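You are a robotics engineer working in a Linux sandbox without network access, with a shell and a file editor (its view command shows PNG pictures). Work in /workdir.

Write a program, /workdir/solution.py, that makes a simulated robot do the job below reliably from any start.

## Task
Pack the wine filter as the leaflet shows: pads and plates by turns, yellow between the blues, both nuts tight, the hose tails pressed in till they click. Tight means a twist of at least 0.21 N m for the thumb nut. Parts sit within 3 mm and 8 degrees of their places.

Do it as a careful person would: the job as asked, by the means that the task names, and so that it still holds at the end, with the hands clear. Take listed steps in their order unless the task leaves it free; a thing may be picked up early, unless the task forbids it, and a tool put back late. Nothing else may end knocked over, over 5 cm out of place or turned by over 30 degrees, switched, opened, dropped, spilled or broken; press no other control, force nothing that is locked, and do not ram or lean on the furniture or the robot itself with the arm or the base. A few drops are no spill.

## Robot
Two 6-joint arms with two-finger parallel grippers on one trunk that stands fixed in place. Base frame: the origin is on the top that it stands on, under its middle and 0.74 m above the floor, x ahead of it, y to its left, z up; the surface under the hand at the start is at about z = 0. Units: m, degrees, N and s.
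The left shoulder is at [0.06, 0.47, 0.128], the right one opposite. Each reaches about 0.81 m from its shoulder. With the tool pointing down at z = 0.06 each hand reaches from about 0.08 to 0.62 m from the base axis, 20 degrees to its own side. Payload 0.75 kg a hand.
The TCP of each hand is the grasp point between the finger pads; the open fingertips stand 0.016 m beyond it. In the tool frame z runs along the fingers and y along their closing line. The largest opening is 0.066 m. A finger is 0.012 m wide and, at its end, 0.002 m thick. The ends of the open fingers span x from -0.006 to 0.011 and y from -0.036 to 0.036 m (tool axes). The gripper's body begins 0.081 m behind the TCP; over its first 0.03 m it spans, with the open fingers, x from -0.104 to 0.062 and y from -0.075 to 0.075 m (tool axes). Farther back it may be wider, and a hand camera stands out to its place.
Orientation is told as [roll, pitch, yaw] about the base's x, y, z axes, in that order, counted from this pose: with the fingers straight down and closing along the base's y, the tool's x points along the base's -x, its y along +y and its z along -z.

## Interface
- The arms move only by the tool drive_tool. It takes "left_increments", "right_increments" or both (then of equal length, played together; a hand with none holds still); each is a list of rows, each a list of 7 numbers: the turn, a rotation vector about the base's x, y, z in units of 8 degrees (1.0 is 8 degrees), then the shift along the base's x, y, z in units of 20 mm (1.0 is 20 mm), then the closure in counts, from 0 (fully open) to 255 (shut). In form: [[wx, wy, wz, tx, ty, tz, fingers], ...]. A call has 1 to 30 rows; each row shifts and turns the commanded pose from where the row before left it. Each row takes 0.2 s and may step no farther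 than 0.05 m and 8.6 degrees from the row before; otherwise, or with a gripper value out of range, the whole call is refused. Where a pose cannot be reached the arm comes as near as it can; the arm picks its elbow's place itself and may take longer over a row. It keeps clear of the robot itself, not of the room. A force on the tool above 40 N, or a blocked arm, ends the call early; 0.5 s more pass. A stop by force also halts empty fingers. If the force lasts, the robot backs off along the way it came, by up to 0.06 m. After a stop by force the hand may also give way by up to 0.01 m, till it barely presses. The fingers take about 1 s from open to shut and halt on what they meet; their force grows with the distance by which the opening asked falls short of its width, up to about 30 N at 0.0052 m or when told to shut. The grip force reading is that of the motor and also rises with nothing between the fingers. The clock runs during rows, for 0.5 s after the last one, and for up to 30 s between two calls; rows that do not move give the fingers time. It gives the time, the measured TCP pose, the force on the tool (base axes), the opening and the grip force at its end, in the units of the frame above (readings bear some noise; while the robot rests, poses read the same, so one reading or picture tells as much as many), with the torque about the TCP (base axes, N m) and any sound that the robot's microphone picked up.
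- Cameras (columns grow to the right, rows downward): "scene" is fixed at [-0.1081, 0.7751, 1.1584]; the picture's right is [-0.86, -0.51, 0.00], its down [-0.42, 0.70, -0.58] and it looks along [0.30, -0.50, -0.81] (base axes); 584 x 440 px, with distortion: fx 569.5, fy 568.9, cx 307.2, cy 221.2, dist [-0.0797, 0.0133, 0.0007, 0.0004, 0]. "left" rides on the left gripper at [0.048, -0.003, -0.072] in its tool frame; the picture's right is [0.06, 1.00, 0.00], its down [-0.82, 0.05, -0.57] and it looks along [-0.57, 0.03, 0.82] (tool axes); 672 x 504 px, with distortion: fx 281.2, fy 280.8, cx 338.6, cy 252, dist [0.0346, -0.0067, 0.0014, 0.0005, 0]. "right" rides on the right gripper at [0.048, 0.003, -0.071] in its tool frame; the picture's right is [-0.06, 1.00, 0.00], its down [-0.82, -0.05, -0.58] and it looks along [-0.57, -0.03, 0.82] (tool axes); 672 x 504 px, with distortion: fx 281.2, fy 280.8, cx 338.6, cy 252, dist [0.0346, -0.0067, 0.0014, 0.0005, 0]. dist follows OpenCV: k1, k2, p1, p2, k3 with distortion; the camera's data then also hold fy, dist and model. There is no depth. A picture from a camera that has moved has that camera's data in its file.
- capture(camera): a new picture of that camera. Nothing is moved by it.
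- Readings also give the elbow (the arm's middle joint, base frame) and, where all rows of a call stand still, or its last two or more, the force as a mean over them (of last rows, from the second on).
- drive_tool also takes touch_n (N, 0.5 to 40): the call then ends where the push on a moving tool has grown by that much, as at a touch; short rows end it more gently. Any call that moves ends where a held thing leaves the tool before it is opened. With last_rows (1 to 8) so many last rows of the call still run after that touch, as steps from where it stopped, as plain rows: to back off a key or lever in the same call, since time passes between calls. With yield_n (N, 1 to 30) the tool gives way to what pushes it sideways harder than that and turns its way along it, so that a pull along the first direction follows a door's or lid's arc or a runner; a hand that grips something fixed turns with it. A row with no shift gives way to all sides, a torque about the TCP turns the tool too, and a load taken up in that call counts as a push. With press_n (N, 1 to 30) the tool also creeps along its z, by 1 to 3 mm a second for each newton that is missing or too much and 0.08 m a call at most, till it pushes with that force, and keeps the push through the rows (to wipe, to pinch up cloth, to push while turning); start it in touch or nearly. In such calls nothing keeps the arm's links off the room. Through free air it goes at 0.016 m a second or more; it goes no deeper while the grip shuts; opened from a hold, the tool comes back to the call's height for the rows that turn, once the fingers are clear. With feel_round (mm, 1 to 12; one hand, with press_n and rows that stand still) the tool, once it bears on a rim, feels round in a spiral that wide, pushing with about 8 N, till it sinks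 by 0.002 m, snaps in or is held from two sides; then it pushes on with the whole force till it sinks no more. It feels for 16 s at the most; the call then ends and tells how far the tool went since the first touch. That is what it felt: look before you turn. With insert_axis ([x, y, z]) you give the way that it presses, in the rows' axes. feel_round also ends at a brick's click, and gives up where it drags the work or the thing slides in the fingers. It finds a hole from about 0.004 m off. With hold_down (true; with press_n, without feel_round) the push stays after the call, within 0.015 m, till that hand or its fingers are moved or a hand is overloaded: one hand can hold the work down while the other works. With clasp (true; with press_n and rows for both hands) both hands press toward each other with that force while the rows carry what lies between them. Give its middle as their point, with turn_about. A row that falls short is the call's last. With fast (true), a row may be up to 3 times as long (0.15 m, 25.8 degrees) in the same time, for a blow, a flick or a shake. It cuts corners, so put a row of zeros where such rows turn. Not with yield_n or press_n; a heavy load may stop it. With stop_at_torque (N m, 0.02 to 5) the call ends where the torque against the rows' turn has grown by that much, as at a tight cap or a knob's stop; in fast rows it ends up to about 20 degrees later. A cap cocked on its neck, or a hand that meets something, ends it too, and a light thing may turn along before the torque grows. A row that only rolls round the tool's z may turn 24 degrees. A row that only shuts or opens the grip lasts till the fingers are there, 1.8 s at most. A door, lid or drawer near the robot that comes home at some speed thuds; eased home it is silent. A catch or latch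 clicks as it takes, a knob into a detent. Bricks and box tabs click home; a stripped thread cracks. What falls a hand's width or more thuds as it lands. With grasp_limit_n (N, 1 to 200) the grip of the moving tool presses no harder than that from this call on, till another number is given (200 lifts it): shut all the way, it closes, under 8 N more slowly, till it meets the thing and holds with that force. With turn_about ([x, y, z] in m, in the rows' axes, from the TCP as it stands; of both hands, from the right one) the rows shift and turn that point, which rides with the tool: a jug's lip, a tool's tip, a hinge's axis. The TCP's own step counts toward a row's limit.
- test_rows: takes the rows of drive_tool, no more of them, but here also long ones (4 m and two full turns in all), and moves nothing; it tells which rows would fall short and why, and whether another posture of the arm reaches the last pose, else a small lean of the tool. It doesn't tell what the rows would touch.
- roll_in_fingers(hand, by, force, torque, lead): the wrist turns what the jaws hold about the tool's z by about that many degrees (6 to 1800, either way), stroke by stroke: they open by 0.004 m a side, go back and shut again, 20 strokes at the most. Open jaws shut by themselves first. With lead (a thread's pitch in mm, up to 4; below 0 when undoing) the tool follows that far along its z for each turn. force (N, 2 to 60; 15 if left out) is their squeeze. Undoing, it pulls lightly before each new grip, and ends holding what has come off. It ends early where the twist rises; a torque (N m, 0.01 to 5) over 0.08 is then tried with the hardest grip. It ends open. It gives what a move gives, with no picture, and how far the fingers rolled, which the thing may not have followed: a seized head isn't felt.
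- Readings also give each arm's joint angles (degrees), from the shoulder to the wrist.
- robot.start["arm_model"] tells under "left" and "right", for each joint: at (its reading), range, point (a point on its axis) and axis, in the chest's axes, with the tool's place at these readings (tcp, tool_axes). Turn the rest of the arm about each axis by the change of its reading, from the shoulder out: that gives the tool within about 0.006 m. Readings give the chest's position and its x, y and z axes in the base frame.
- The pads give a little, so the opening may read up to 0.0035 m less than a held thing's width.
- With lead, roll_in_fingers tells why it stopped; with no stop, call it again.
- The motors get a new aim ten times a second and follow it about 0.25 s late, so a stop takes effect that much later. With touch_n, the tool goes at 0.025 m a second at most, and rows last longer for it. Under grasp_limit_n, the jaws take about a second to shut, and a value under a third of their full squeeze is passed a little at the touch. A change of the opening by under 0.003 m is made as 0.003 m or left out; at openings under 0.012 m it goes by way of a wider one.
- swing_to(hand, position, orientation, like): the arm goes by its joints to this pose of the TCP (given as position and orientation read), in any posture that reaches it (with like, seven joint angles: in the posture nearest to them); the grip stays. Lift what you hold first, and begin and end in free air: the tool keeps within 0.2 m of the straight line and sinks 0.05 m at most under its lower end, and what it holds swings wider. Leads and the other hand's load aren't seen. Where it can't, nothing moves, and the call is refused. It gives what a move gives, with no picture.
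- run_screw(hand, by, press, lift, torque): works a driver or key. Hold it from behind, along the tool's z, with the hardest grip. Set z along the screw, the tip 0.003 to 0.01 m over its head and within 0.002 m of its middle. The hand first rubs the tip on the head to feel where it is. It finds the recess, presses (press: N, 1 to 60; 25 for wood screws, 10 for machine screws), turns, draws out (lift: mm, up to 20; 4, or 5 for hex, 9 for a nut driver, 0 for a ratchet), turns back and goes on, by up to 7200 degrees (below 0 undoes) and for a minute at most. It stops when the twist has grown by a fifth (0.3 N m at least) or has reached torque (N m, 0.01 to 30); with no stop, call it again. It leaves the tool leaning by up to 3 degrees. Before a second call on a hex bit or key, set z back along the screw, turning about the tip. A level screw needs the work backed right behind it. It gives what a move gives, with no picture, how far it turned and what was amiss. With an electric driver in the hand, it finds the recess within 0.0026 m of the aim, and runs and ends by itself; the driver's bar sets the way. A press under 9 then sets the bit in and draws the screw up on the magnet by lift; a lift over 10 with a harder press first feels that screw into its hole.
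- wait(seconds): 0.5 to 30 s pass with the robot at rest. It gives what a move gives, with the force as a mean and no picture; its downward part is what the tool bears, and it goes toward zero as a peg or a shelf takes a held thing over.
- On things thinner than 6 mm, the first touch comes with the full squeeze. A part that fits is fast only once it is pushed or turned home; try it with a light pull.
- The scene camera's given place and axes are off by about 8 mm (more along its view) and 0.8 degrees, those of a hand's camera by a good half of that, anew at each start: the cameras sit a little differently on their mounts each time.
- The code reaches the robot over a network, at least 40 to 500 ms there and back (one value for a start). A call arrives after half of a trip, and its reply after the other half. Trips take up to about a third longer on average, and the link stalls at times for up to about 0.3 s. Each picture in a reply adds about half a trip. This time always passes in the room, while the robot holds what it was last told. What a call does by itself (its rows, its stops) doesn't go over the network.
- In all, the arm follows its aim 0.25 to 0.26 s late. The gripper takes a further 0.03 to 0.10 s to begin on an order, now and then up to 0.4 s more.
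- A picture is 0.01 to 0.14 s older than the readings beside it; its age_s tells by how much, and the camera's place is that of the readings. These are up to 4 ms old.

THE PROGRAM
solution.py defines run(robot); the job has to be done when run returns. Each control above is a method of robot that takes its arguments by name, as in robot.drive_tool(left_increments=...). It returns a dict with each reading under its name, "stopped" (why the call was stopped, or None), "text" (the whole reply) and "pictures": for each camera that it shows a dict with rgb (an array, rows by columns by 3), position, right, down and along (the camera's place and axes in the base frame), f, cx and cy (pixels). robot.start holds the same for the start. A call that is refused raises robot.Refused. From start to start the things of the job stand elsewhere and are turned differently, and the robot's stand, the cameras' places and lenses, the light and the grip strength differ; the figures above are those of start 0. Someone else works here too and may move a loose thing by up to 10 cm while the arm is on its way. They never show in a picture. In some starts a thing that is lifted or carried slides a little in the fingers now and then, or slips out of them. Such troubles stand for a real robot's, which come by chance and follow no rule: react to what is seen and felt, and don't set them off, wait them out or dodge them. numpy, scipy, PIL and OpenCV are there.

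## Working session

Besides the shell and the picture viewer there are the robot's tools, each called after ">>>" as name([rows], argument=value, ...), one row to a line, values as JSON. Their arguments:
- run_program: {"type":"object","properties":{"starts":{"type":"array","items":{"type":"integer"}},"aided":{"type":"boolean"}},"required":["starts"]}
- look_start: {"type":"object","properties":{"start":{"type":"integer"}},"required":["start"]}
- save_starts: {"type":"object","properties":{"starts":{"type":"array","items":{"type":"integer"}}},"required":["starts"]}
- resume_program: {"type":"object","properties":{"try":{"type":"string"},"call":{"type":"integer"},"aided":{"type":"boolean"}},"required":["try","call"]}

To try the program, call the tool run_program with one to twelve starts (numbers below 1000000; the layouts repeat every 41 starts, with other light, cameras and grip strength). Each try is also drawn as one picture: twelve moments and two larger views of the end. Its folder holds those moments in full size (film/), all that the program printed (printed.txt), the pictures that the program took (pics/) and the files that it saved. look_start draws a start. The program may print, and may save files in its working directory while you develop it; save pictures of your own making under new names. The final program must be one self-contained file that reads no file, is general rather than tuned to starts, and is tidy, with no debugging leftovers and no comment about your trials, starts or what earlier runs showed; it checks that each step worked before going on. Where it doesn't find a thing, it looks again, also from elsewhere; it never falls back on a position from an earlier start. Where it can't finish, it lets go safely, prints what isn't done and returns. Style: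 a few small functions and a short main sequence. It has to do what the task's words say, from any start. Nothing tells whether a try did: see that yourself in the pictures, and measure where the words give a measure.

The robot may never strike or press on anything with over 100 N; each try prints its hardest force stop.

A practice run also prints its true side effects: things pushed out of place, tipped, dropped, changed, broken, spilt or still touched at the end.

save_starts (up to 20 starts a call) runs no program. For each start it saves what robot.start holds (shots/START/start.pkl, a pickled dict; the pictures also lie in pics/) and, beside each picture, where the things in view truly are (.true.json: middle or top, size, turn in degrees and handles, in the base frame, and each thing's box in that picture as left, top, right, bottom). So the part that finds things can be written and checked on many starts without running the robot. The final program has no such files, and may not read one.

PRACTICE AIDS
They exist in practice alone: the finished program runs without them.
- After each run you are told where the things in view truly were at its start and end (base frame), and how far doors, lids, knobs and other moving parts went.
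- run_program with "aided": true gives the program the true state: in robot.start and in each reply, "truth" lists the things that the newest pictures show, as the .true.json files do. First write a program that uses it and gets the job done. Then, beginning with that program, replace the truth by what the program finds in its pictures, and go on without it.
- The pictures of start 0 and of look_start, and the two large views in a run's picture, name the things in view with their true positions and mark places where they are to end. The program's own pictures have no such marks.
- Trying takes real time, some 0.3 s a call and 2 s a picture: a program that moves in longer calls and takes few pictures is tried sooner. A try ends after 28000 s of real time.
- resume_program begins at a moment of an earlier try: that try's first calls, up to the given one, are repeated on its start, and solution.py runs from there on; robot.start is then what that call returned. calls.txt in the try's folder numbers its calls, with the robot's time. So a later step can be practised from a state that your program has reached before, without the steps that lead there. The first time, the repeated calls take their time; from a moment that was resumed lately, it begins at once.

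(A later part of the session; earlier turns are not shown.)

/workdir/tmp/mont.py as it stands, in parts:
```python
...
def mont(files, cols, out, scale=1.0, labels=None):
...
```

View /workdir/tmp/m0.png

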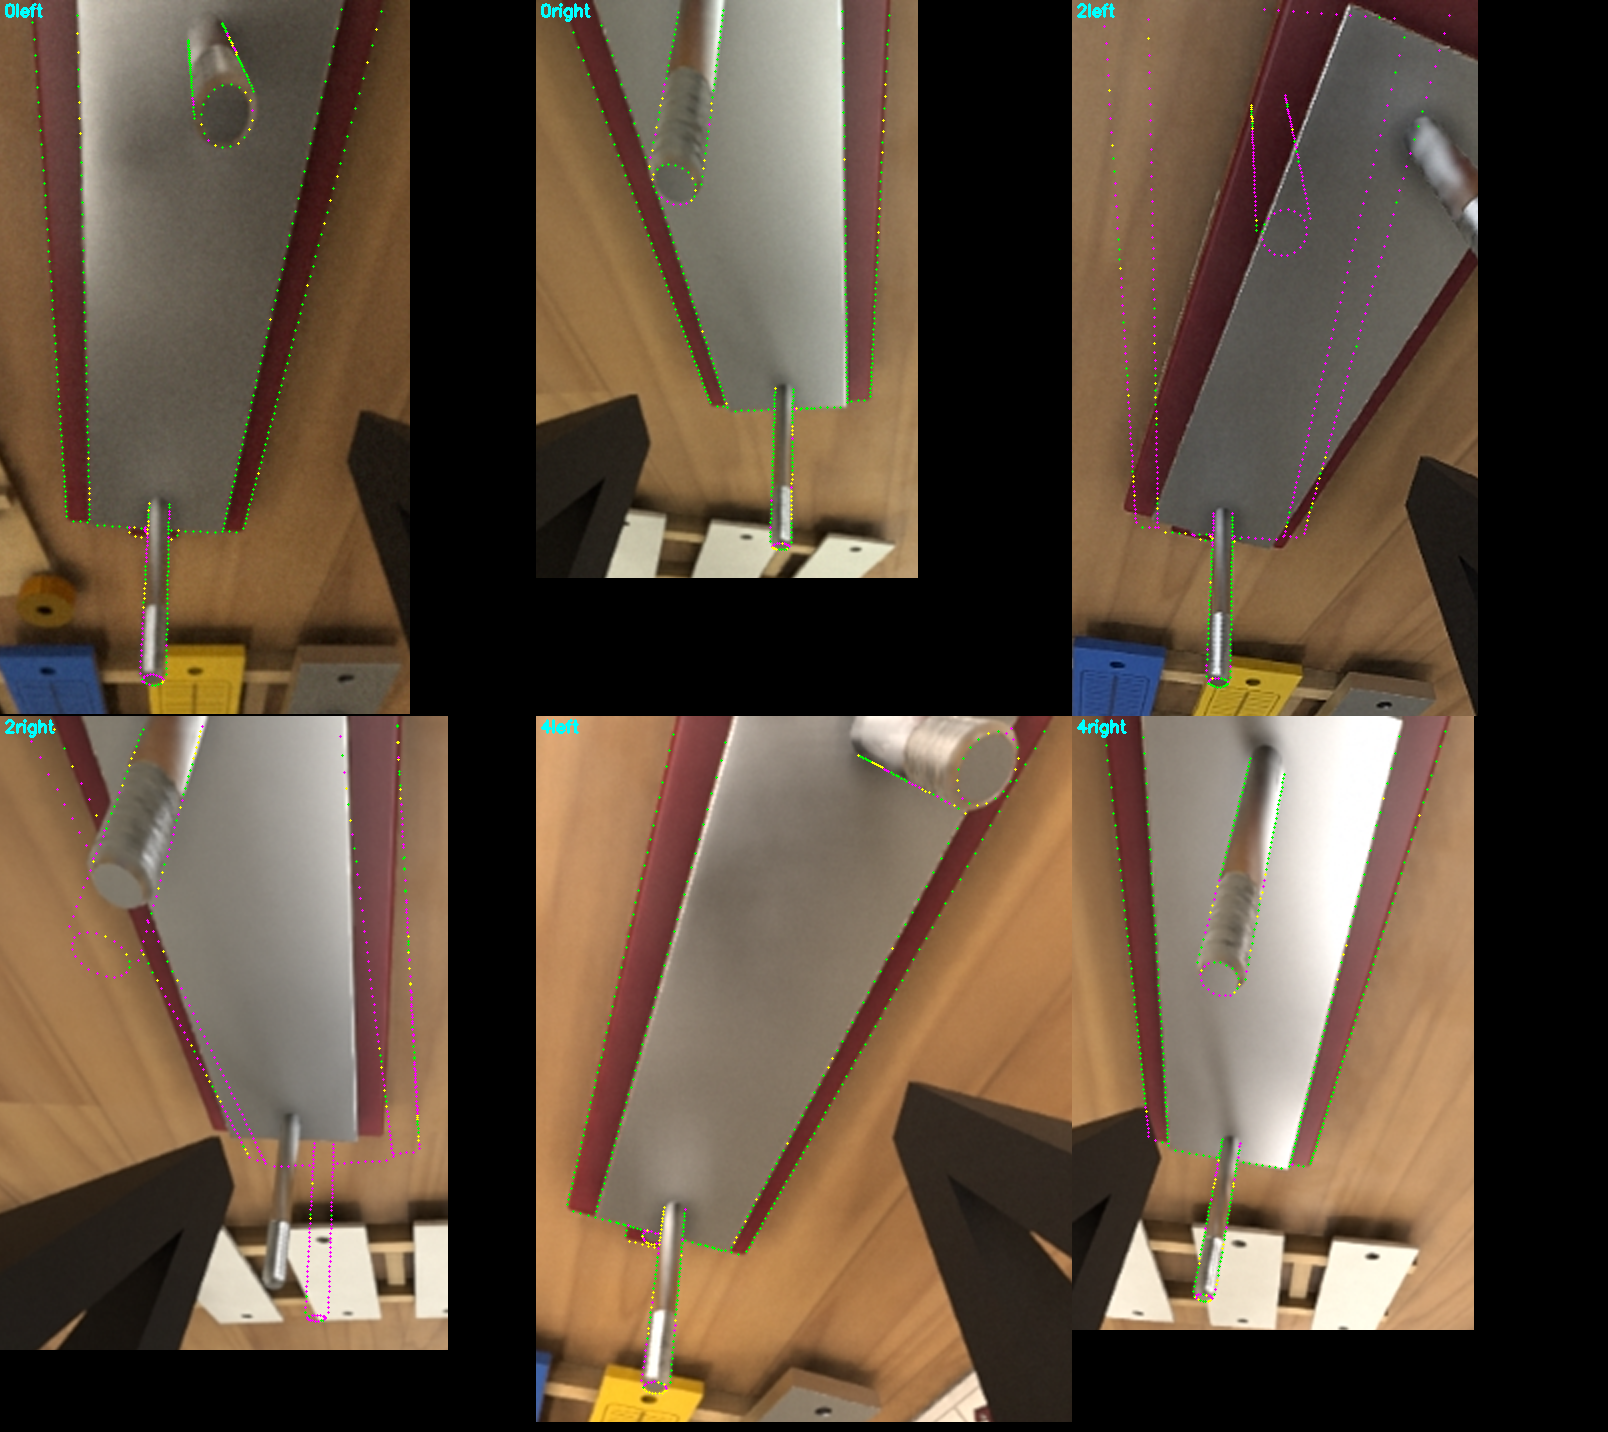

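```bash
cd /workdir; ls; ls src tmp runs; cat src/a_geometry.py
```

```text
pics
runs
shots
solution.py
src
start0
tmp
runs:
002_start1
004_start0
005_start0
005_start2
005_start4

src:
a_geometry.py
c_vision.py

tmp:
an1.py
an2.py
ba0.py
col.py
dbg.py
fing.py
kin.pkl
lay.py
layouts.pkl
lib.py
m0.png
m1.png
mont.py
t1.py
"""Packs the wine filter: pads and plates by turns, pressure plate, washers, nuts, hose tails.

Things are found by their colour and placed by fitting their edges to the hand cameras'
pictures. While one hand brings a part to the filter, the other one watches it from the side.
Lengths are in metres; poses are 4 x 4 matrices in the base frame.
"""
import itertools
from collections import namedtuple

import cv2
import numpy as np
from scipy.spatial import ConvexHull
from scipy.spatial.transform import Rotation

MM = 0.001
DEG = np.pi / 180
UP = np.array([0.0, 0.0, 1.0])
norm = np.linalg.norm
inv = np.linalg.inv


class Trouble(Exception):
    """A step did not work."""


# ---------------------------------------------------------------- poses

def pose_of(rotation=np.eye(3), position=(0, 0, 0)):
    pose = np.eye(4)
    pose[:3, :3], pose[:3, 3] = rotation, position
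    return pose


def shift(x=0.0, y=0.0, z=0.0):
    return pose_of(position=(x, y, z))


def turn(axis, angle):
    return pose_of(Rotation.from_euler(axis, angle).as_matrix())


def squared_up(matrix):
    u, _, v = np.linalg.svd(matrix)
    return u @ v


def carry(pose, points):
    return np.asarray(points, float) @ pose[:3, :3].T + pose[:3, 3]


def twist(start, end):
    """The rotation vector and the shift that lead from one pose to another."""
    rotation = Rotation.from_matrix(end[:3, :3] @ start[:3, :3].T).as_rotvec()
    return np.r_[rotation, end[:3, 3] - start[:3, 3]]


def nudged(pose, step):
    return pose_of(Rotation.from_rotvec(step[:3]).as_matrix() @ pose[:3, :3], pose[:3, 3] + step[3:])


def heading(pose):
    return np.arctan2(pose[1, 0], pose[0, 0])


def tilt(pose):
    return np.arccos(np.clip(pose[2, 2], -1, 1))


def level(x, y, z, yaw=0.0):
    return shift(x, y, z) @ turn("z", yaw)


def apart(a, b):
    """The distance between two poses as seen from above."""
    return norm(a[:2, 3] - b[:2, 3])


def wrapped(angle, period=2 * np.pi):
    return (angle + period / 2) % period - period / 2


# ---------------------------------------------------------------- shapes (given in mm)

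class Shape:
    """Edge points with their directions, upright cylinders, and the convex solids that hide edges."""

    def __init__(self, edges=(), posts=(), solids=()):
        self.edges = np.reshape(edges, (-1, 6))
        self.posts, self.solids = list(posts), list(solids)

    def __add__(self, other):
        return Shape(np.r_[self.edges, other.edges], self.posts + other.posts, self.solids + other.solids)

    def solids_at(self, pose):
        return [planes @ inv(pose) for planes in self.solids]

    def outline(self, eye):
        """The edges, with the sides of the cylinders as they are seen from a point."""
        edges = [self.edges]
        for x, radius, low, high in self.posts:
            sight = eye[:2] - (x, 0)
            spread = np.arccos(min(radius / max(norm(sight), 1e-6), 1.0))
            for angle in np.arctan2(sight[1], sight[0]) + np.array([-spread, spread]):
                side = x + radius * np.cos(angle), radius * np.sin(angle)
                edges.append([(*side, z, 0, 0, 1) for z in np.arange(low + MM, high, 2 * MM)])
        return np.vstack(edges)


def line(start, end, spacing=3.0):
    start, end = np.array(start, float), np.array(end, float)
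    count = max(int(norm(end - start) / spacing), 2)
    points = start + np.outer(np.arange(1, count) / count, end - start)
    return Shape(np.c_[points * MM, np.tile((end - start) / norm(end - start), (count - 1, 1))])


def rim(x, half_x, half_y, z):
    corners = [(x + a * half_x, b * half_y, z) for a, b in ((-1, -1), (1, -1), (1, 1), (-1, 1))]
    return sum((line(corners[i - 1], corners[i]) for i in range(4)), Shape())


def ring(x, radius, z):
    angles = np.linspace(0, 2 * np.pi, int(14 + 2 * radius), endpoint=False)
    cos, sin = np.cos(angles), np.sin(angles)
    return Shape(np.c_[(x + radius * cos) * MM, radius * sin * MM, z * MM + 0 * cos, -sin, cos, 0 * cos])


def solid(corners, grown=-0.25):
    planes = np.unique(ConvexHull(np.array(list(corners)) * MM).equations.round(7), axis=0)
    return Shape(solids=[planes - (0, 0, 0, grown * MM)])


def slab(x, half_x, half_y, low, high):
    """A box with the edges of its top."""
    corners = itertools.product((x - half_x, x + half_x), (-half_y, half_y), (low, high))
    return rim(x, half_x, half_y, high) + solid(corners)


def post(x, radius, low, high):
    """An upright cylinder with its two sides."""
    corners = np.r_[ring(x, radius, low).edges, ring(x, radius, high).edges][:, :3] / MM
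    return Shape(posts=[np.array([x, radius, low, high]) * MM]) + solid(corners)


def hidden(points, eye, solids):
    """Which of the points lie behind one of the solids."""
    behind = np.zeros(len(points), bool)
    for planes in solids:
        outside = planes[:, :3] @ eye + planes[:, 3]
        rate = (points - eye) @ planes[:, :3].T + 1e-12
        crossing = -outside / rate
        enters = np.where(rate < 0, crossing, 0).max(axis=1).clip(min=0)
        leaves = np.where(rate > 0, crossing, 1).min(axis=1).clip(max=1)
        behind |= enters < leaves
    return behind
```

```bash
cd /workdir; cat src/c_vision.py; cat tmp/lib.py; cat tmp/mont.py; cat tmp/dbg.py
```

```text
# ---------------------------------------------------------------- pictures

class View:
    """A picture, the pose of its camera, and the solids that stand in its way."""

    def __init__(self, picture, pose, blockers=()):
        self.pose, self.blockers = pose, list(blockers)
        self.rgb = picture["rgb"].astype(np.float32)
        self.focal = np.array([picture["f"], picture.get("fy", picture["f"])])
        self.centre = np.array([picture["cx"], picture["cy"]])
        self.dist = np.array(picture.get("dist", np.zeros(5)), float)
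        self.smooth = cv2.GaussianBlur(self.rgb, (0, 0), 1.0)
        dx, dy = (cv2.Sobel(self.smooth, -1, *order, scale=1 / 8) for order in ((1, 0), (0, 1)))
        xx, yy, xy = (dx * dx).sum(2), (dy * dy).sum(2), (dx * dy).sum(2)
        self.grain = np.dstack([xx - yy, 2 * xy]) / (xx + yy + 30)[..., None]

    def move_to(self, pose):
        self.blockers = [planes @ self.pose @ inv(pose) for planes in self.blockers]
        self.pose = pose

    def project(self, points):
        """The pixels of points; those far outside the field of view get (-999, -999)."""
        local = carry(inv(self.pose), points)
        x, y = (local[..., i] / np.maximum(local[..., 2], 1e-4) for i in (0, 1))
        k1, k2, p1, p2, k3 = self.dist
        rr = x * x + y * y
        gain = 1 + rr * (k1 + rr * (k2 + rr * k3))
        bent = np.stack([x * gain + 2 * p1 * x * y + p2 * (rr + 2 * x * x),
                         y * gain + 2 * p2 * x * y + p1 * (rr + 2 * y * y)], axis=-1)
        return np.where((rr < 3)[..., None], bent * self.focal + self.centre, -999.0)

    def inside(self, pixels, margin=4):
        return ((pixels >= margin) & (pixels < np.array(self.rgb.shape[1::-1]) - margin)).all(axis=-1)

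    def sees(self, points, blockers=()):
        return self.inside(self.project(points)) & ~hidden(points, self.pose[:3, 3], [*self.blockers, *blockers])

    def edges_of(self, shape, pose, blockers=()):
        """The visible edge points of a shape, their pixels, and their normals in the picture."""
        edges = shape.outline(carry(inv(pose), self.pose[:3, 3]))
        points, along = carry(pose, edges[:, :3]), edges[:, 3:] @ pose[:3, :3].T
        seen = self.sees(points, [*shape.solids_at(pose), *blockers])
        points, along = points[seen], along[seen]
        pixels = self.project(points)
        step = self.project(points + 1e-4 * along) - pixels
        return points, pixels, step[:, ::-1] * (1, -1) / (norm(step, axis=1, keepdims=True) + 1e-12)

    def slopes(self, points, normals, origin):
        """How far edge points move along their normals for a twist about the origin."""
        local = carry(inv(self.pose), points)
        across = normals * self.focal / local[:, 2:]
        pull = np.c_[across, -(across * local[:, :2]).sum(1) / local[:, 2]] @ self.pose[:3, :3].T
        return np.c_[np.cross(points - origin, pull), pull]

    def nearest_edges(self, pixels, normals, reach):
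        """The offset to the likeliest edge along each normal, and that edge's clearness (0 to 1)."""
        offsets = np.arange(-reach - 1.5, reach + 1.6, 0.5)
        lines = pixels[:, None] + offsets[:, None] * normals[:, None]
        beside = (normals[:, ::-1] * (1, -1))[:, None]
        strips = [sampled(self.rgb, lines + k * beside, cv2.INTER_CUBIC) for k in (-1.2, 0, 1.2)]
        profile = sum(strips) / 3
        rise = norm(profile[:, 4:] + profile[:, 3:-1] - profile[:, 1:-3] - profile[:, :-4], axis=2) / 3
        skew = norm(strips[2] - strips[0], axis=2)[:, 3:-3] / 2.4
        before, peak, after, offsets = rise[:, :-2], rise[:, 1:-1], rise[:, 2:], offsets[3:-3]
        clear = peak ** 2 / (peak ** 2 + 30) * ((peak >= before) & (peak > after) & (skew < 0.7 * peak + 2))
        best = np.arange(len(pixels)), (clear * peak ** 0.25 * np.exp(-(offsets / reach) ** 2)).argmax(axis=1)
        finer = 0.25 * (after - before)[best] / np.maximum((2 * peak - before - after)[best], 1e-6)
        return offsets[best[1]] + finer.clip(-0.5, 0.5), clear[best]


def sampled(image, pixels, method=cv2.INTER_LINEAR):
    return cv2.remap(image, pixels.astype(np.float32), None, method, borderMode=cv2.BORDER_REPLICATE)


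# ---------------------------------------------------------------- fitting shapes to pictures

Fit = namedtuple("Fit", "pose support count spread")


def doubt(tilt_deg, yaw_deg, side_mm, height_mm):
    """How far a guessed pose may be off, as the six parts of a twist."""
    return np.r_[np.array([tilt_deg, tilt_deg, yaw_deg]) * DEG, np.array([side_mm, side_mm, height_mm]) * MM]


def matches(views, shape, pose, reach, blockers):
    rows = [np.zeros((0, 8))]
    for view in views:
        points, pixels, normals = view.edges_of(shape, pose, blockers)
        if len(points):
            offsets, clear = view.nearest_edges(pixels, normals, reach)
            rows.append(np.c_[view.slopes(points, normals, pose[:3, 3]), offsets, clear])
    rows = np.vstack(rows)
    return rows[:, :6], rows[:, 6], rows[:, 7]


def refine(views, shape, pose, guess, spread, blockers=(), reaches=(6, 4, 3, 2, 2, 2)):
    """Draws the shape's edges onto the nearest edges of the pictures."""
    prior = np.diag(spread ** -2.0)
    for reach in reaches:
        slopes, offsets, clear = matches(views, shape, pose, reach, blockers)
        step, scale = np.zeros(6), reach ** 2 / 8
        for width in (3 * scale, 1.5 * scale, scale):
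            weighted = slopes.T * clear / (1 + ((offsets - slopes @ step) / width) ** 2) ** 2 / (0.5 + scale) ** 2
            knowledge = weighted @ slopes + prior
            step = np.linalg.solve(knowledge, weighted @ offsets + prior @ twist(pose, guess))
        pose = nudged(pose, step)
    agreed = np.minimum(2 * clear, 1) * np.exp(-(offsets - slopes @ step) ** 2)
    return Fit(pose, agreed.sum() / max(len(agreed), 1), agreed.sum(), np.sqrt(np.diag(inv(knowledge))))


def likely_shifts(view, shape, pose, span, blockers):
    """The pose, shifted across the picture to where its outline suits best, each with its score."""
    points, pixels, normals = view.edges_of(shape, pose, blockers)
    if len(points) < 8:
        return []
    metres = np.median(carry(inv(view.pose), points)[:, 2]) / view.focal[0]
    count = min(int(span / metres / 1.5) + 1, 30)
    steps = np.arange(-count, count + 1) * 1.5
    grid = np.stack(np.meshgrid(steps, steps), axis=-1)
    few = slice(None, None, 1 + len(points) // 150)
    grain = sampled(view.grain, pixels[few] + grid.reshape(-1, 1, 2))
    wanted = np.c_[normals[few, 0] ** 2 - normals[few, 1] ** 2, 2 * normals[few, 0] * normals[few, 1]]
    score = (grain.reshape(len(grain), -1) @ wanted.ravel()).reshape(grid.shape[:2]) / len(wanted)
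    peaks = score == cv2.dilate(score, np.ones((5, 5)))
    best = np.argsort(-score[peaks])[:3]
    return [(value, shift(*view.pose[:3, :2] @ move * metres) @ pose)
            for value, move in zip(score[peaks][best], grid[peaks][best])]


def fit(views, shape, guess, spread, blockers=()):
    """The pose near the guess at which the shape suits the pictures best."""
    sight = guess[:3, 3] - views[0].pose[:3, 3]
    deeper, turned = np.r_[0, 0, 0, spread[3:] * sight / norm(sight)], np.r_[0, 0, spread[2], 0, 0, 0]
    shifts = [found for a in (-1.2, 0, 1.2) for b in (-1.2, 0, 1.2) for found in likely_shifts(
        views[0], shape, nudged(guess, a * deeper + b * turned), 2.5 * spread[3:].max(), blockers)]
    starts = [guess] + [pose for _, pose in sorted(shifts, key=lambda found: -found[0])[:6]]
    fits = [refine(views, shape, start, guess, spread, blockers) for start in starts]
    return max(fits, key=lambda found: found.count * found.support - norm(twist(guess, found.pose) / spread) ** 2 / 4)


import numpy as np, cv2, json, pickle
from scipy.spatial.transform import Rotation as Rot
R0=np.diag([-1.,1,-1])
def toolR(o): return Rot.from_euler('xyz',o,degrees=True).as_matrix()@R0
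def T_(R,p):
    T=np.eye(4);T[:3,:3]=R;T[:3,3]=p;return T
def camT(p):
    R=np.c_[p['right'],p['down'],p['along']]
    U,_,V=np.linalg.svd(R);return T_(U@V,p['position'])
def K_(p): return np.array([[p['f'],0,p['cx']],[0,p.get('fy',p['f']),p['cy']],[0,0,1.]])
def rays(p,px):
    n=cv2.undistortPoints(np.asarray(px,float).reshape(-1,1,2),K_(p),np.array(p['dist'],float)).reshape(-1,2)
    return np.c_[n,np.ones(len(n))]
def onplane(p,px,z,T=None):
    T=camT(p) if T is None else T
    d=rays(p,px)@T[:3,:3].T
    return T[:3,3]+d*((z-T[2,3])/d[:,2])[:,None]
def proj(p,X,T=None):
    T=camT(p) if T is None else T
    Xc=(np.asarray(X,float).reshape(-1,3)-T[:3,3])@T[:3,:3]
    return cv2.projectPoints(Xc,np.zeros(3),np.zeros(3),K_(p),np.array(p['dist'],float))[0].reshape(-1,2)
class Kin:
    def __init__(s,start,h):
        m=start['arm_model'][h]; k=[0,1,3,4,5,6]
        s.at=np.radians(np.array(m['at'])[k]); s.pt=np.array(m['point'])[k]+start['chest position']
        a=np.array(m['axis'])[k]; s.ax=a/np.linalg.norm(a,axis=1)[:,None]
        U,_,V=np.linalg.svd(np.array(m['tool_axes']).T)
        s.T0=T_(U@V,np.array(m['tcp'])+start['chest position'])
    def fk(s,q):
        T=np.eye(4); A=[];P=[]
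        for a,p,d in zip(s.ax,s.pt,q-s.at):
            A.append(T[:3,:3]@a);P.append(T[:3,:3]@p+T[:3,3])
            R=cv2.Rodrigues(a*d)[0]; T=T@T_(R,p-R@p)
        T=T@s.T0; A=np.array(A);P=np.array(P)
        s.P=P
        return T,np.r_[A.T,np.cross(A,T[:3,3]-P).T]
    def ik(s,T,q):
        for i in range(20):
            F,J=s.fk(q); e=np.r_[Rot.from_matrix(T[:3,:3]@F[:3,:3].T).as_rotvec(),T[:3,3]-F[:3,3]]
            q=q+np.linalg.solve(J.T@J+1e-7*np.eye(6),J.T@e)
            if np.abs(e).max()<1e-7: break
        return q
def qread(r,h): return np.radians(np.array(r[h+'_joint angles'])[[0,1,3,4,5,6]])
def Tread(r,h): return T_(toolR(r[h+'_orientation']),r[h+'_position'])
import cv2, numpy as np, sys
def mont(files, cols, out, scale=1.0, labels=None):
    ims=[cv2.imread(f) if isinstance(f,str) else f for f in files]
    h=max(i.shape[0] for i in ims); w=max(i.shape[1] for i in ims)
    rows=(len(ims)+cols-1)//cols
    M=np.zeros((rows*h,cols*w,3),np.uint8)
    for k,i in enumerate(ims):
        i=i.copy()
        if labels: cv2.putText(i,str(labels[k]),(5,22),0,0.7,(0,255,255),2)
        M[(k//cols)*h:(k//cols)*h+i.shape[0],(k%cols)*w:(k%cols)*w+i.shape[1]]=i
    if scale!=1: M=cv2.resize(M,None,fx=scale,fy=scale,interpolation=cv2.INTER_AREA if scale<1 else cv2.INTER_CUBIC)
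    cv2.imwrite(out,M)
def crop(im,x0,y0,x1,y1,s=4,grid=10):
    c=cv2.resize(np.ascontiguousarray(im[y0:y1,x0:x1]),None,fx=s,fy=s,interpolation=cv2.INTER_CUBIC)
    if grid:
        for x in range((x0+grid-1)//grid*grid,x1,grid):
            X=int((x-x0+.5)*s); cv2.line(c,(X,0),(X,6),(0,255,0),1)
            if x%(2*grid)==0: cv2.putText(c,str(x),(X-12,18),0,0.35,(0,255,0),1)
        for y in range((y0+grid-1)//grid*grid,y1,grid):
            Y=int((y-y0+.5)*s); cv2.line(c,(0,Y),(6,Y),(0,255,0),1)
            if y%(2*grid)==0: cv2.putText(c,str(y),(8,Y+4),0,0.35,(0,255,0),1)
    return c
import cv2, numpy as np
def overlay(view,items,s=2,box=None,label=''):
    im=cv2.resize(view.rgb[...,::-1].astype(np.uint8),None,fx=s,fy=s,interpolation=cv2.INTER_CUBIC)
    allp=[]
    for it in items:
        shape,pose=it[:2]; bl=it[2] if len(it)>2 else ()
        pts,px,n=view.edges_of(shape,pose,bl)
        if not len(px): continue
        allp.append(px)
        off,cl=view.nearest_edges(px,n,2)
        for p,o,c in zip(px,off,cl):
            col=(0,255,0) if c>.3 and abs(o)<.5 else (0,255,255) if c>.3 and abs(o)<1.1 else (255,0,255)
            cv2.circle(im,(int((p[0]+.5)*s),int((p[1]+.5)*s)),1,col,-1)
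    if box=='auto' and allp:
        P=np.vstack(allp); box=(*np.maximum(P.min(0)-15,0).astype(int),*(P.max(0)+15).astype(int))
    if box is not None and box!='auto': im=im[int(box[1]*s):int(box[3]*s),int(box[0]*s):int(box[2]*s)].copy()
    cv2.putText(im,label,(4,16),0,.55,(255,255,0),2)
    return im
```

```bash
cd /workdir; cat tmp/t1.py; cat solution.py
```

```text
import sys,time; sys.path.insert(0,'tmp')
from lib import *
from mont import *
from dbg import *
exec(open('src/a_geometry.py').read()+open('src/c_vision.py').read())
np.set_printoptions(suppress=True,precision=2,linewidth=160)
def finger_edges(w,y=4.2):
    S=Shape()
    for s in(-1,1):
        P=lambda x,y,z:(x+2.5,s*(w/2+y),z)
        S=S+line(P(5,0,16),P(-5,0,16),1)+line(P(5,1.4,16),P(11.5,19.3,-19.7),1.5)+line(P(-5,0,16),P(-20,y,-30),2)
    return S
def base_shape():
    S=slab(0,99.8,39.8,0,15.8)+rim(0,99.8,39.8,0.2)+slab(0,88,28,16,28)
    for s in(-1,1):
        S=S+slab(s*111.5,11.5,12,0,2)+ring(s*113,4.7,5.4)+post(s*72,4,28,104)+ring(s*72,3.2,105)
    return S
if __name__=='__main__':
  R=[];M={}
  for s in range(40):
    d=pickle.load(open(f'shots/{s}/start.pkl','rb'))
    for h in('left','right'):
        p=d['pictures'][h]; C=np.linalg.inv(Tread(d,h))@camT(p)
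        v=View(p,C); S=finger_edges(66)
        f=fit([v],S,np.eye(4),doubt(.4,.4,4,4))
        C2=np.linalg.inv(f.pose)@C; tw=twist(C,C2); M[s,h]=C2
        R.append(np.r_[tw[:3]/DEG,tw[3:]/MM,f.support])
  R=np.array(R); print(np.sort(R[:,6])[:10]); print(R[::2].mean(0),R[1::2].mean(0),R.std(0),np.abs(R).max(0),sep='\n')
  lay=pickle.load(open('tmp/layouts.pkl','rb')); B=base_shape(); out={}; ims=[]
  for st in(0,2,4):
    L=pickle.load(open(f'runs/005_start{st}/log.pkl','rb')); G=level(lay[st][0],lay[st][1],0,lay[st][2]*DEG)
    for h in('left','right'):
        o=[]; last=G; t=time.time()
        for tag,hh,c,r in L[1:]:
            if hh!=h or not r['pictures']: continue
            v=View(r['pictures'][h],Tread(r,h)@M[st,h])
            f=fit([v],B,last,doubt(3,3,10,6)); last=f.pose if f.support>.4 else last
            o.append((tag,{k:x for k,x in r.items() if k!='pictures'},inv(f.pose)@v.pose,f.support,f.spread,camT(r['pictures'][h])))
            if len(o) in(20,): ims.append(overlay(v,[(B,f.pose)],2,'auto',f'{st}{h}'))
        print(st,h,np.array([x[3] for x in o]).min(),np.median([x[3] for x in o]),(time.time()-t)/len(o))
        out[st,h]=(L[0][3]|{'pictures':None},M[st,h],G,o)
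  pickle.dump(out,open('tmp/kin.pkl','wb')); mont(ims,3,'tmp/m0.png')
import numpy as np, pickle
from scipy.spatial.transform import Rotation as Rot
R0=np.diag([-1.,1,-1])
def toolR(o): return Rot.from_euler('xyz',o,degrees=True).as_matrix()@R0
def aimR(yaw,lean=0,side=0): return Rot.from_euler('xyz',[side,-lean,yaw],degrees=True).as_matrix()@R0
def run(robot):
    log=[('start',None,None,robot.start)]
    s=robot.start
    B={0.3174:(0.322,0.03),0.3575:(0.23,0.042),0.3155:(0.326,0.01)}[s['left_position'][0]]
    cmd={h:[np.array(s[h+'_position']),toolR(s[h+'_orientation'])] for h in('left','right')}
    def go(h,p,R=None,tag='',hold=0):
        R=cmd[h][1] if R is None else R
        dp=np.array(p)-cmd[h][0]
        dr=Rot.from_matrix(R@cmd[h][1].T).as_rotvec(degrees=True)
        n=int(max(1,np.ceil(np.linalg.norm(dp)/0.02),np.ceil(np.linalg.norm(dr)/8)))
        row=list(dr/8/n)+list(dp/0.02/n)+[0]
        r=robot.drive_tool(**{h+'_increments':[row]*n+[[0]*7]*hold})
        cmd[h]=[np.array(p,float),R]
        log.append((tag,h,list(cmd[h]),r))
        if r['stopped'] or 'reach' in r['text']: print(tag,h,p,r['stopped'],[l for l in r['text'].split('\n') if 'reach' in l])
    def cap(h):
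        log[-1][3]['pictures']=robot.capture(camera=h)['pictures']
    rng=np.random.default_rng(1)
    for h,sg in(('right',1),('left',-1)):
        o='left' if h=='right' else 'right'
        go(o,[0.3,0.35*sg,0.25],aimR(0))
        P=np.array([B[0],B[1]-sg*0.05,0.135]); R=aimR(90*sg,10)
        go(h,P+[0,-sg*.05,0.06],R); go(h,P,R,'home'); cap(h)
        for k in range(6): go(h,P,R,'creep',hold=4)
        for ax in range(3):
            e=np.eye(3)[ax]*0.001
            for k in list(range(1,9))+list(range(7,-9,-1))+list(range(-7,1)):
                go(h,P+e*k,R,f'step{ax}')
                if k in(0,): cap(h)
        for ax in range(3):
            for k in list(range(1,5))+list(range(3,-5,-1))+list(range(-3,1)):
                go(h,P,Rot.from_rotvec(np.eye(3)[ax]*k*0.5,degrees=True).as_matrix()@R,f'rot{ax}')
                if k in(0,): cap(h)
        for k in range(16):
            yaw=rng.choice([90*sg,90*sg,0,45*sg])+rng.uniform(-10,10)
            back=np.array([np.cos(np.radians(yaw)),np.sin(np.radians(yaw)),0])
            lean=rng.uniform(0,30) if abs(yaw)>70 else rng.uniform(-5,5)
            p=np.array([B[0],B[1]-sg*0.05,0.145])+back*0.01+rng.uniform(-1,1,3)*[.015,.015,.015]
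            go(h,p,aimR(yaw,lean),'rand',hold=2); cap(h)
        go(h,P+[0,-sg*.05,0.06],R)
    pickle.dump(log,open('log.pkl','wb'))
```

View /workdir/start0/pics/000_scene.png

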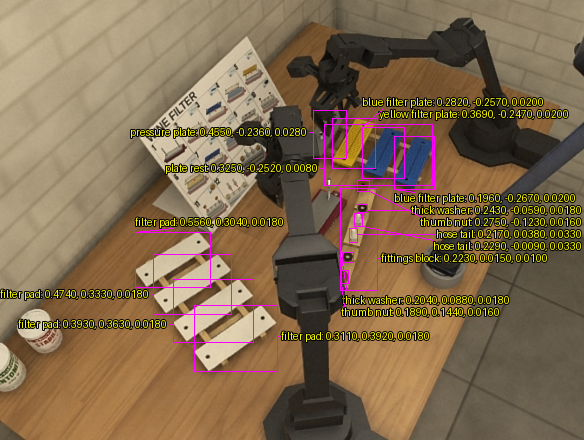

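```bash
cd /workdir; cat > tmp/v1.py <<'E'
import sys; sys.path.insert(0,'tmp')
from lib import *
from mont import *
L=pickle.load(open('runs/004_start0/log.pkl','rb'))
ims=[];lab=[]
for t,r in L:
    if t in('cap3','cap10','cap11','cap12','cap14','cap16'):
        ims.append(np.ascontiguousarray(r['pictures']['right']['rgb'][...,::-1])); lab.append(t)
mont(ims,3,'tmp/m0.png',1,lab)
E
python3 tmp/v1.py; cat shots/0/pics/*scene.true.json | head -c 3000
```

```text
{"time_s": 0.0, "things": [{"name": "filter pad", "centre": [0.311, 0.392, 0.018], "size": [0.176, 0.056, 0.004], "yaw": -110.0, "tilt": 0, "foot_top_z": [0.016, 0.02], "box": [194, 305, 277, 371]}, {"name": "blue filter plate", "centre": [0.196, -0.267, 0.02], "size": [0.176, 0.056, 0.008], "yaw": -83.0, "tilt": 0, "foot_top_z": [0.016, 0.024], "box": [394, 136, 434, 189]}, {"name": "filter pad", "centre": [0.393, 0.363, 0.018], "size": [0.176, 0.056, 0.004], "yaw": -110.0, "tilt": 0, "foot_top_z": [0.016, 0.02], "box": [173, 279, 253, 342]}, {"name": "yellow filter plate", "centre": [0.369, -0.247, 0.02], "size": [0.176, 0.056, 0.008], "yaw": -83.0, "tilt": 0, "foot_top_z": [0.016, 0.024], "box": [332, 118, 375, 168]}, {"name": "filter pad", "centre": [0.474, 0.333, 0.018], "size": [0.176, 0.056, 0.004], "yaw": -110.0, "tilt": 0, "foot_top_z": [0.016, 0.02], "box": [153, 254, 231, 314]}, {"name": "blue filter plate", "centre": [0.282, -0.257, 0.02], "size": [0.176, 0.056, 0.008], "yaw": -83.0, "tilt": 0, "foot_top_z": [0.016, 0.024], "box": [362, 127, 404, 178]}, {"name": "filter pad", "centre": [0.556, 0.304, 0.018], "size": [0.176, 0.056, 0.004], "yaw": -110.0, "tilt": 0, "foot_top_z": [0.016, 0.02], "box": [135, 232, 210, 287]}, {"name": "pressure plate", "centre": [0.455, -0.236, 0.028], "size": [0.176, 0.056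, 0.024], "yaw": -83.0, "tilt": 0, "foot_top_z": [0.016, 0.04], "box": [313, 110, 346, 158]}, {"name": "thick washer", "centre": [0.204, 0.088, 0.018], "size": [0.024, 0.023, 0.004], "yaw": -75.0, "tilt": 0, "foot_top_z": [0.016, 0.02], "box": [342, 252, 353, 262]}, {"name": "thick washer", "centre": [0.243, -0.059, 0.018], "size": [0.024, 0.023, 0.004], "yaw": -75.0, "tilt": 0, "foot_top_z": [0.016, 0.02], "box": [357, 204, 367, 212]}, {"name": "thumb nut", "centre": [0.189, 0.144, 0.016], "size": [0.03, 0.03, 0.016], "yaw": -75.0, "tilt": 0, "foot_top_z": [0.008, 0.024], "box": [341, 270, 348, 283]}, {"name": "hose tail", "centre": [0.217, 0.038, 0.033], "size": [0.018, 0.018, 0.048], "yaw": -75.0, "tilt": 0, "foot_top_z": [0.009, 0.057], "box": [349, 228, 357, 242]}, {"name": "thumb nut", "centre": [0.275, -0.123, 0.016], "size": [0.03, 0.03, 0.016], "yaw": 164.0, "tilt": 0, "foot_top_z": [0.008, 0.024], "box": [357, 180, 369, 191]}, {"name": "hose tail", "centre": [0.229, -0.009, 0.033], "size": [0.018, 0.018, 0.048], "yaw": -75.0, "tilt": 0, "foot_top_z": [0.009, 0.057], "box": [354, 213, 362, 226]}, {"name": "fittings block", "centre": [0.223, 0.015, 0.01], "size": [0.304, 0.04, 0.02], "yaw": -75.0, "tilt": 0, "foot_top_z": [0.0, 0.02], "box": [340, 188, 377, 290]}, {"name": "plate rest", "centre": [0.325, -0.252, 0.008], "size": [0.114, 0.33, 0.016], "yaw": -83.0, "tilt": 0, "foot_top_z": [0.0, 0.016], "box": [324, 124, 432, 185]}]}
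```

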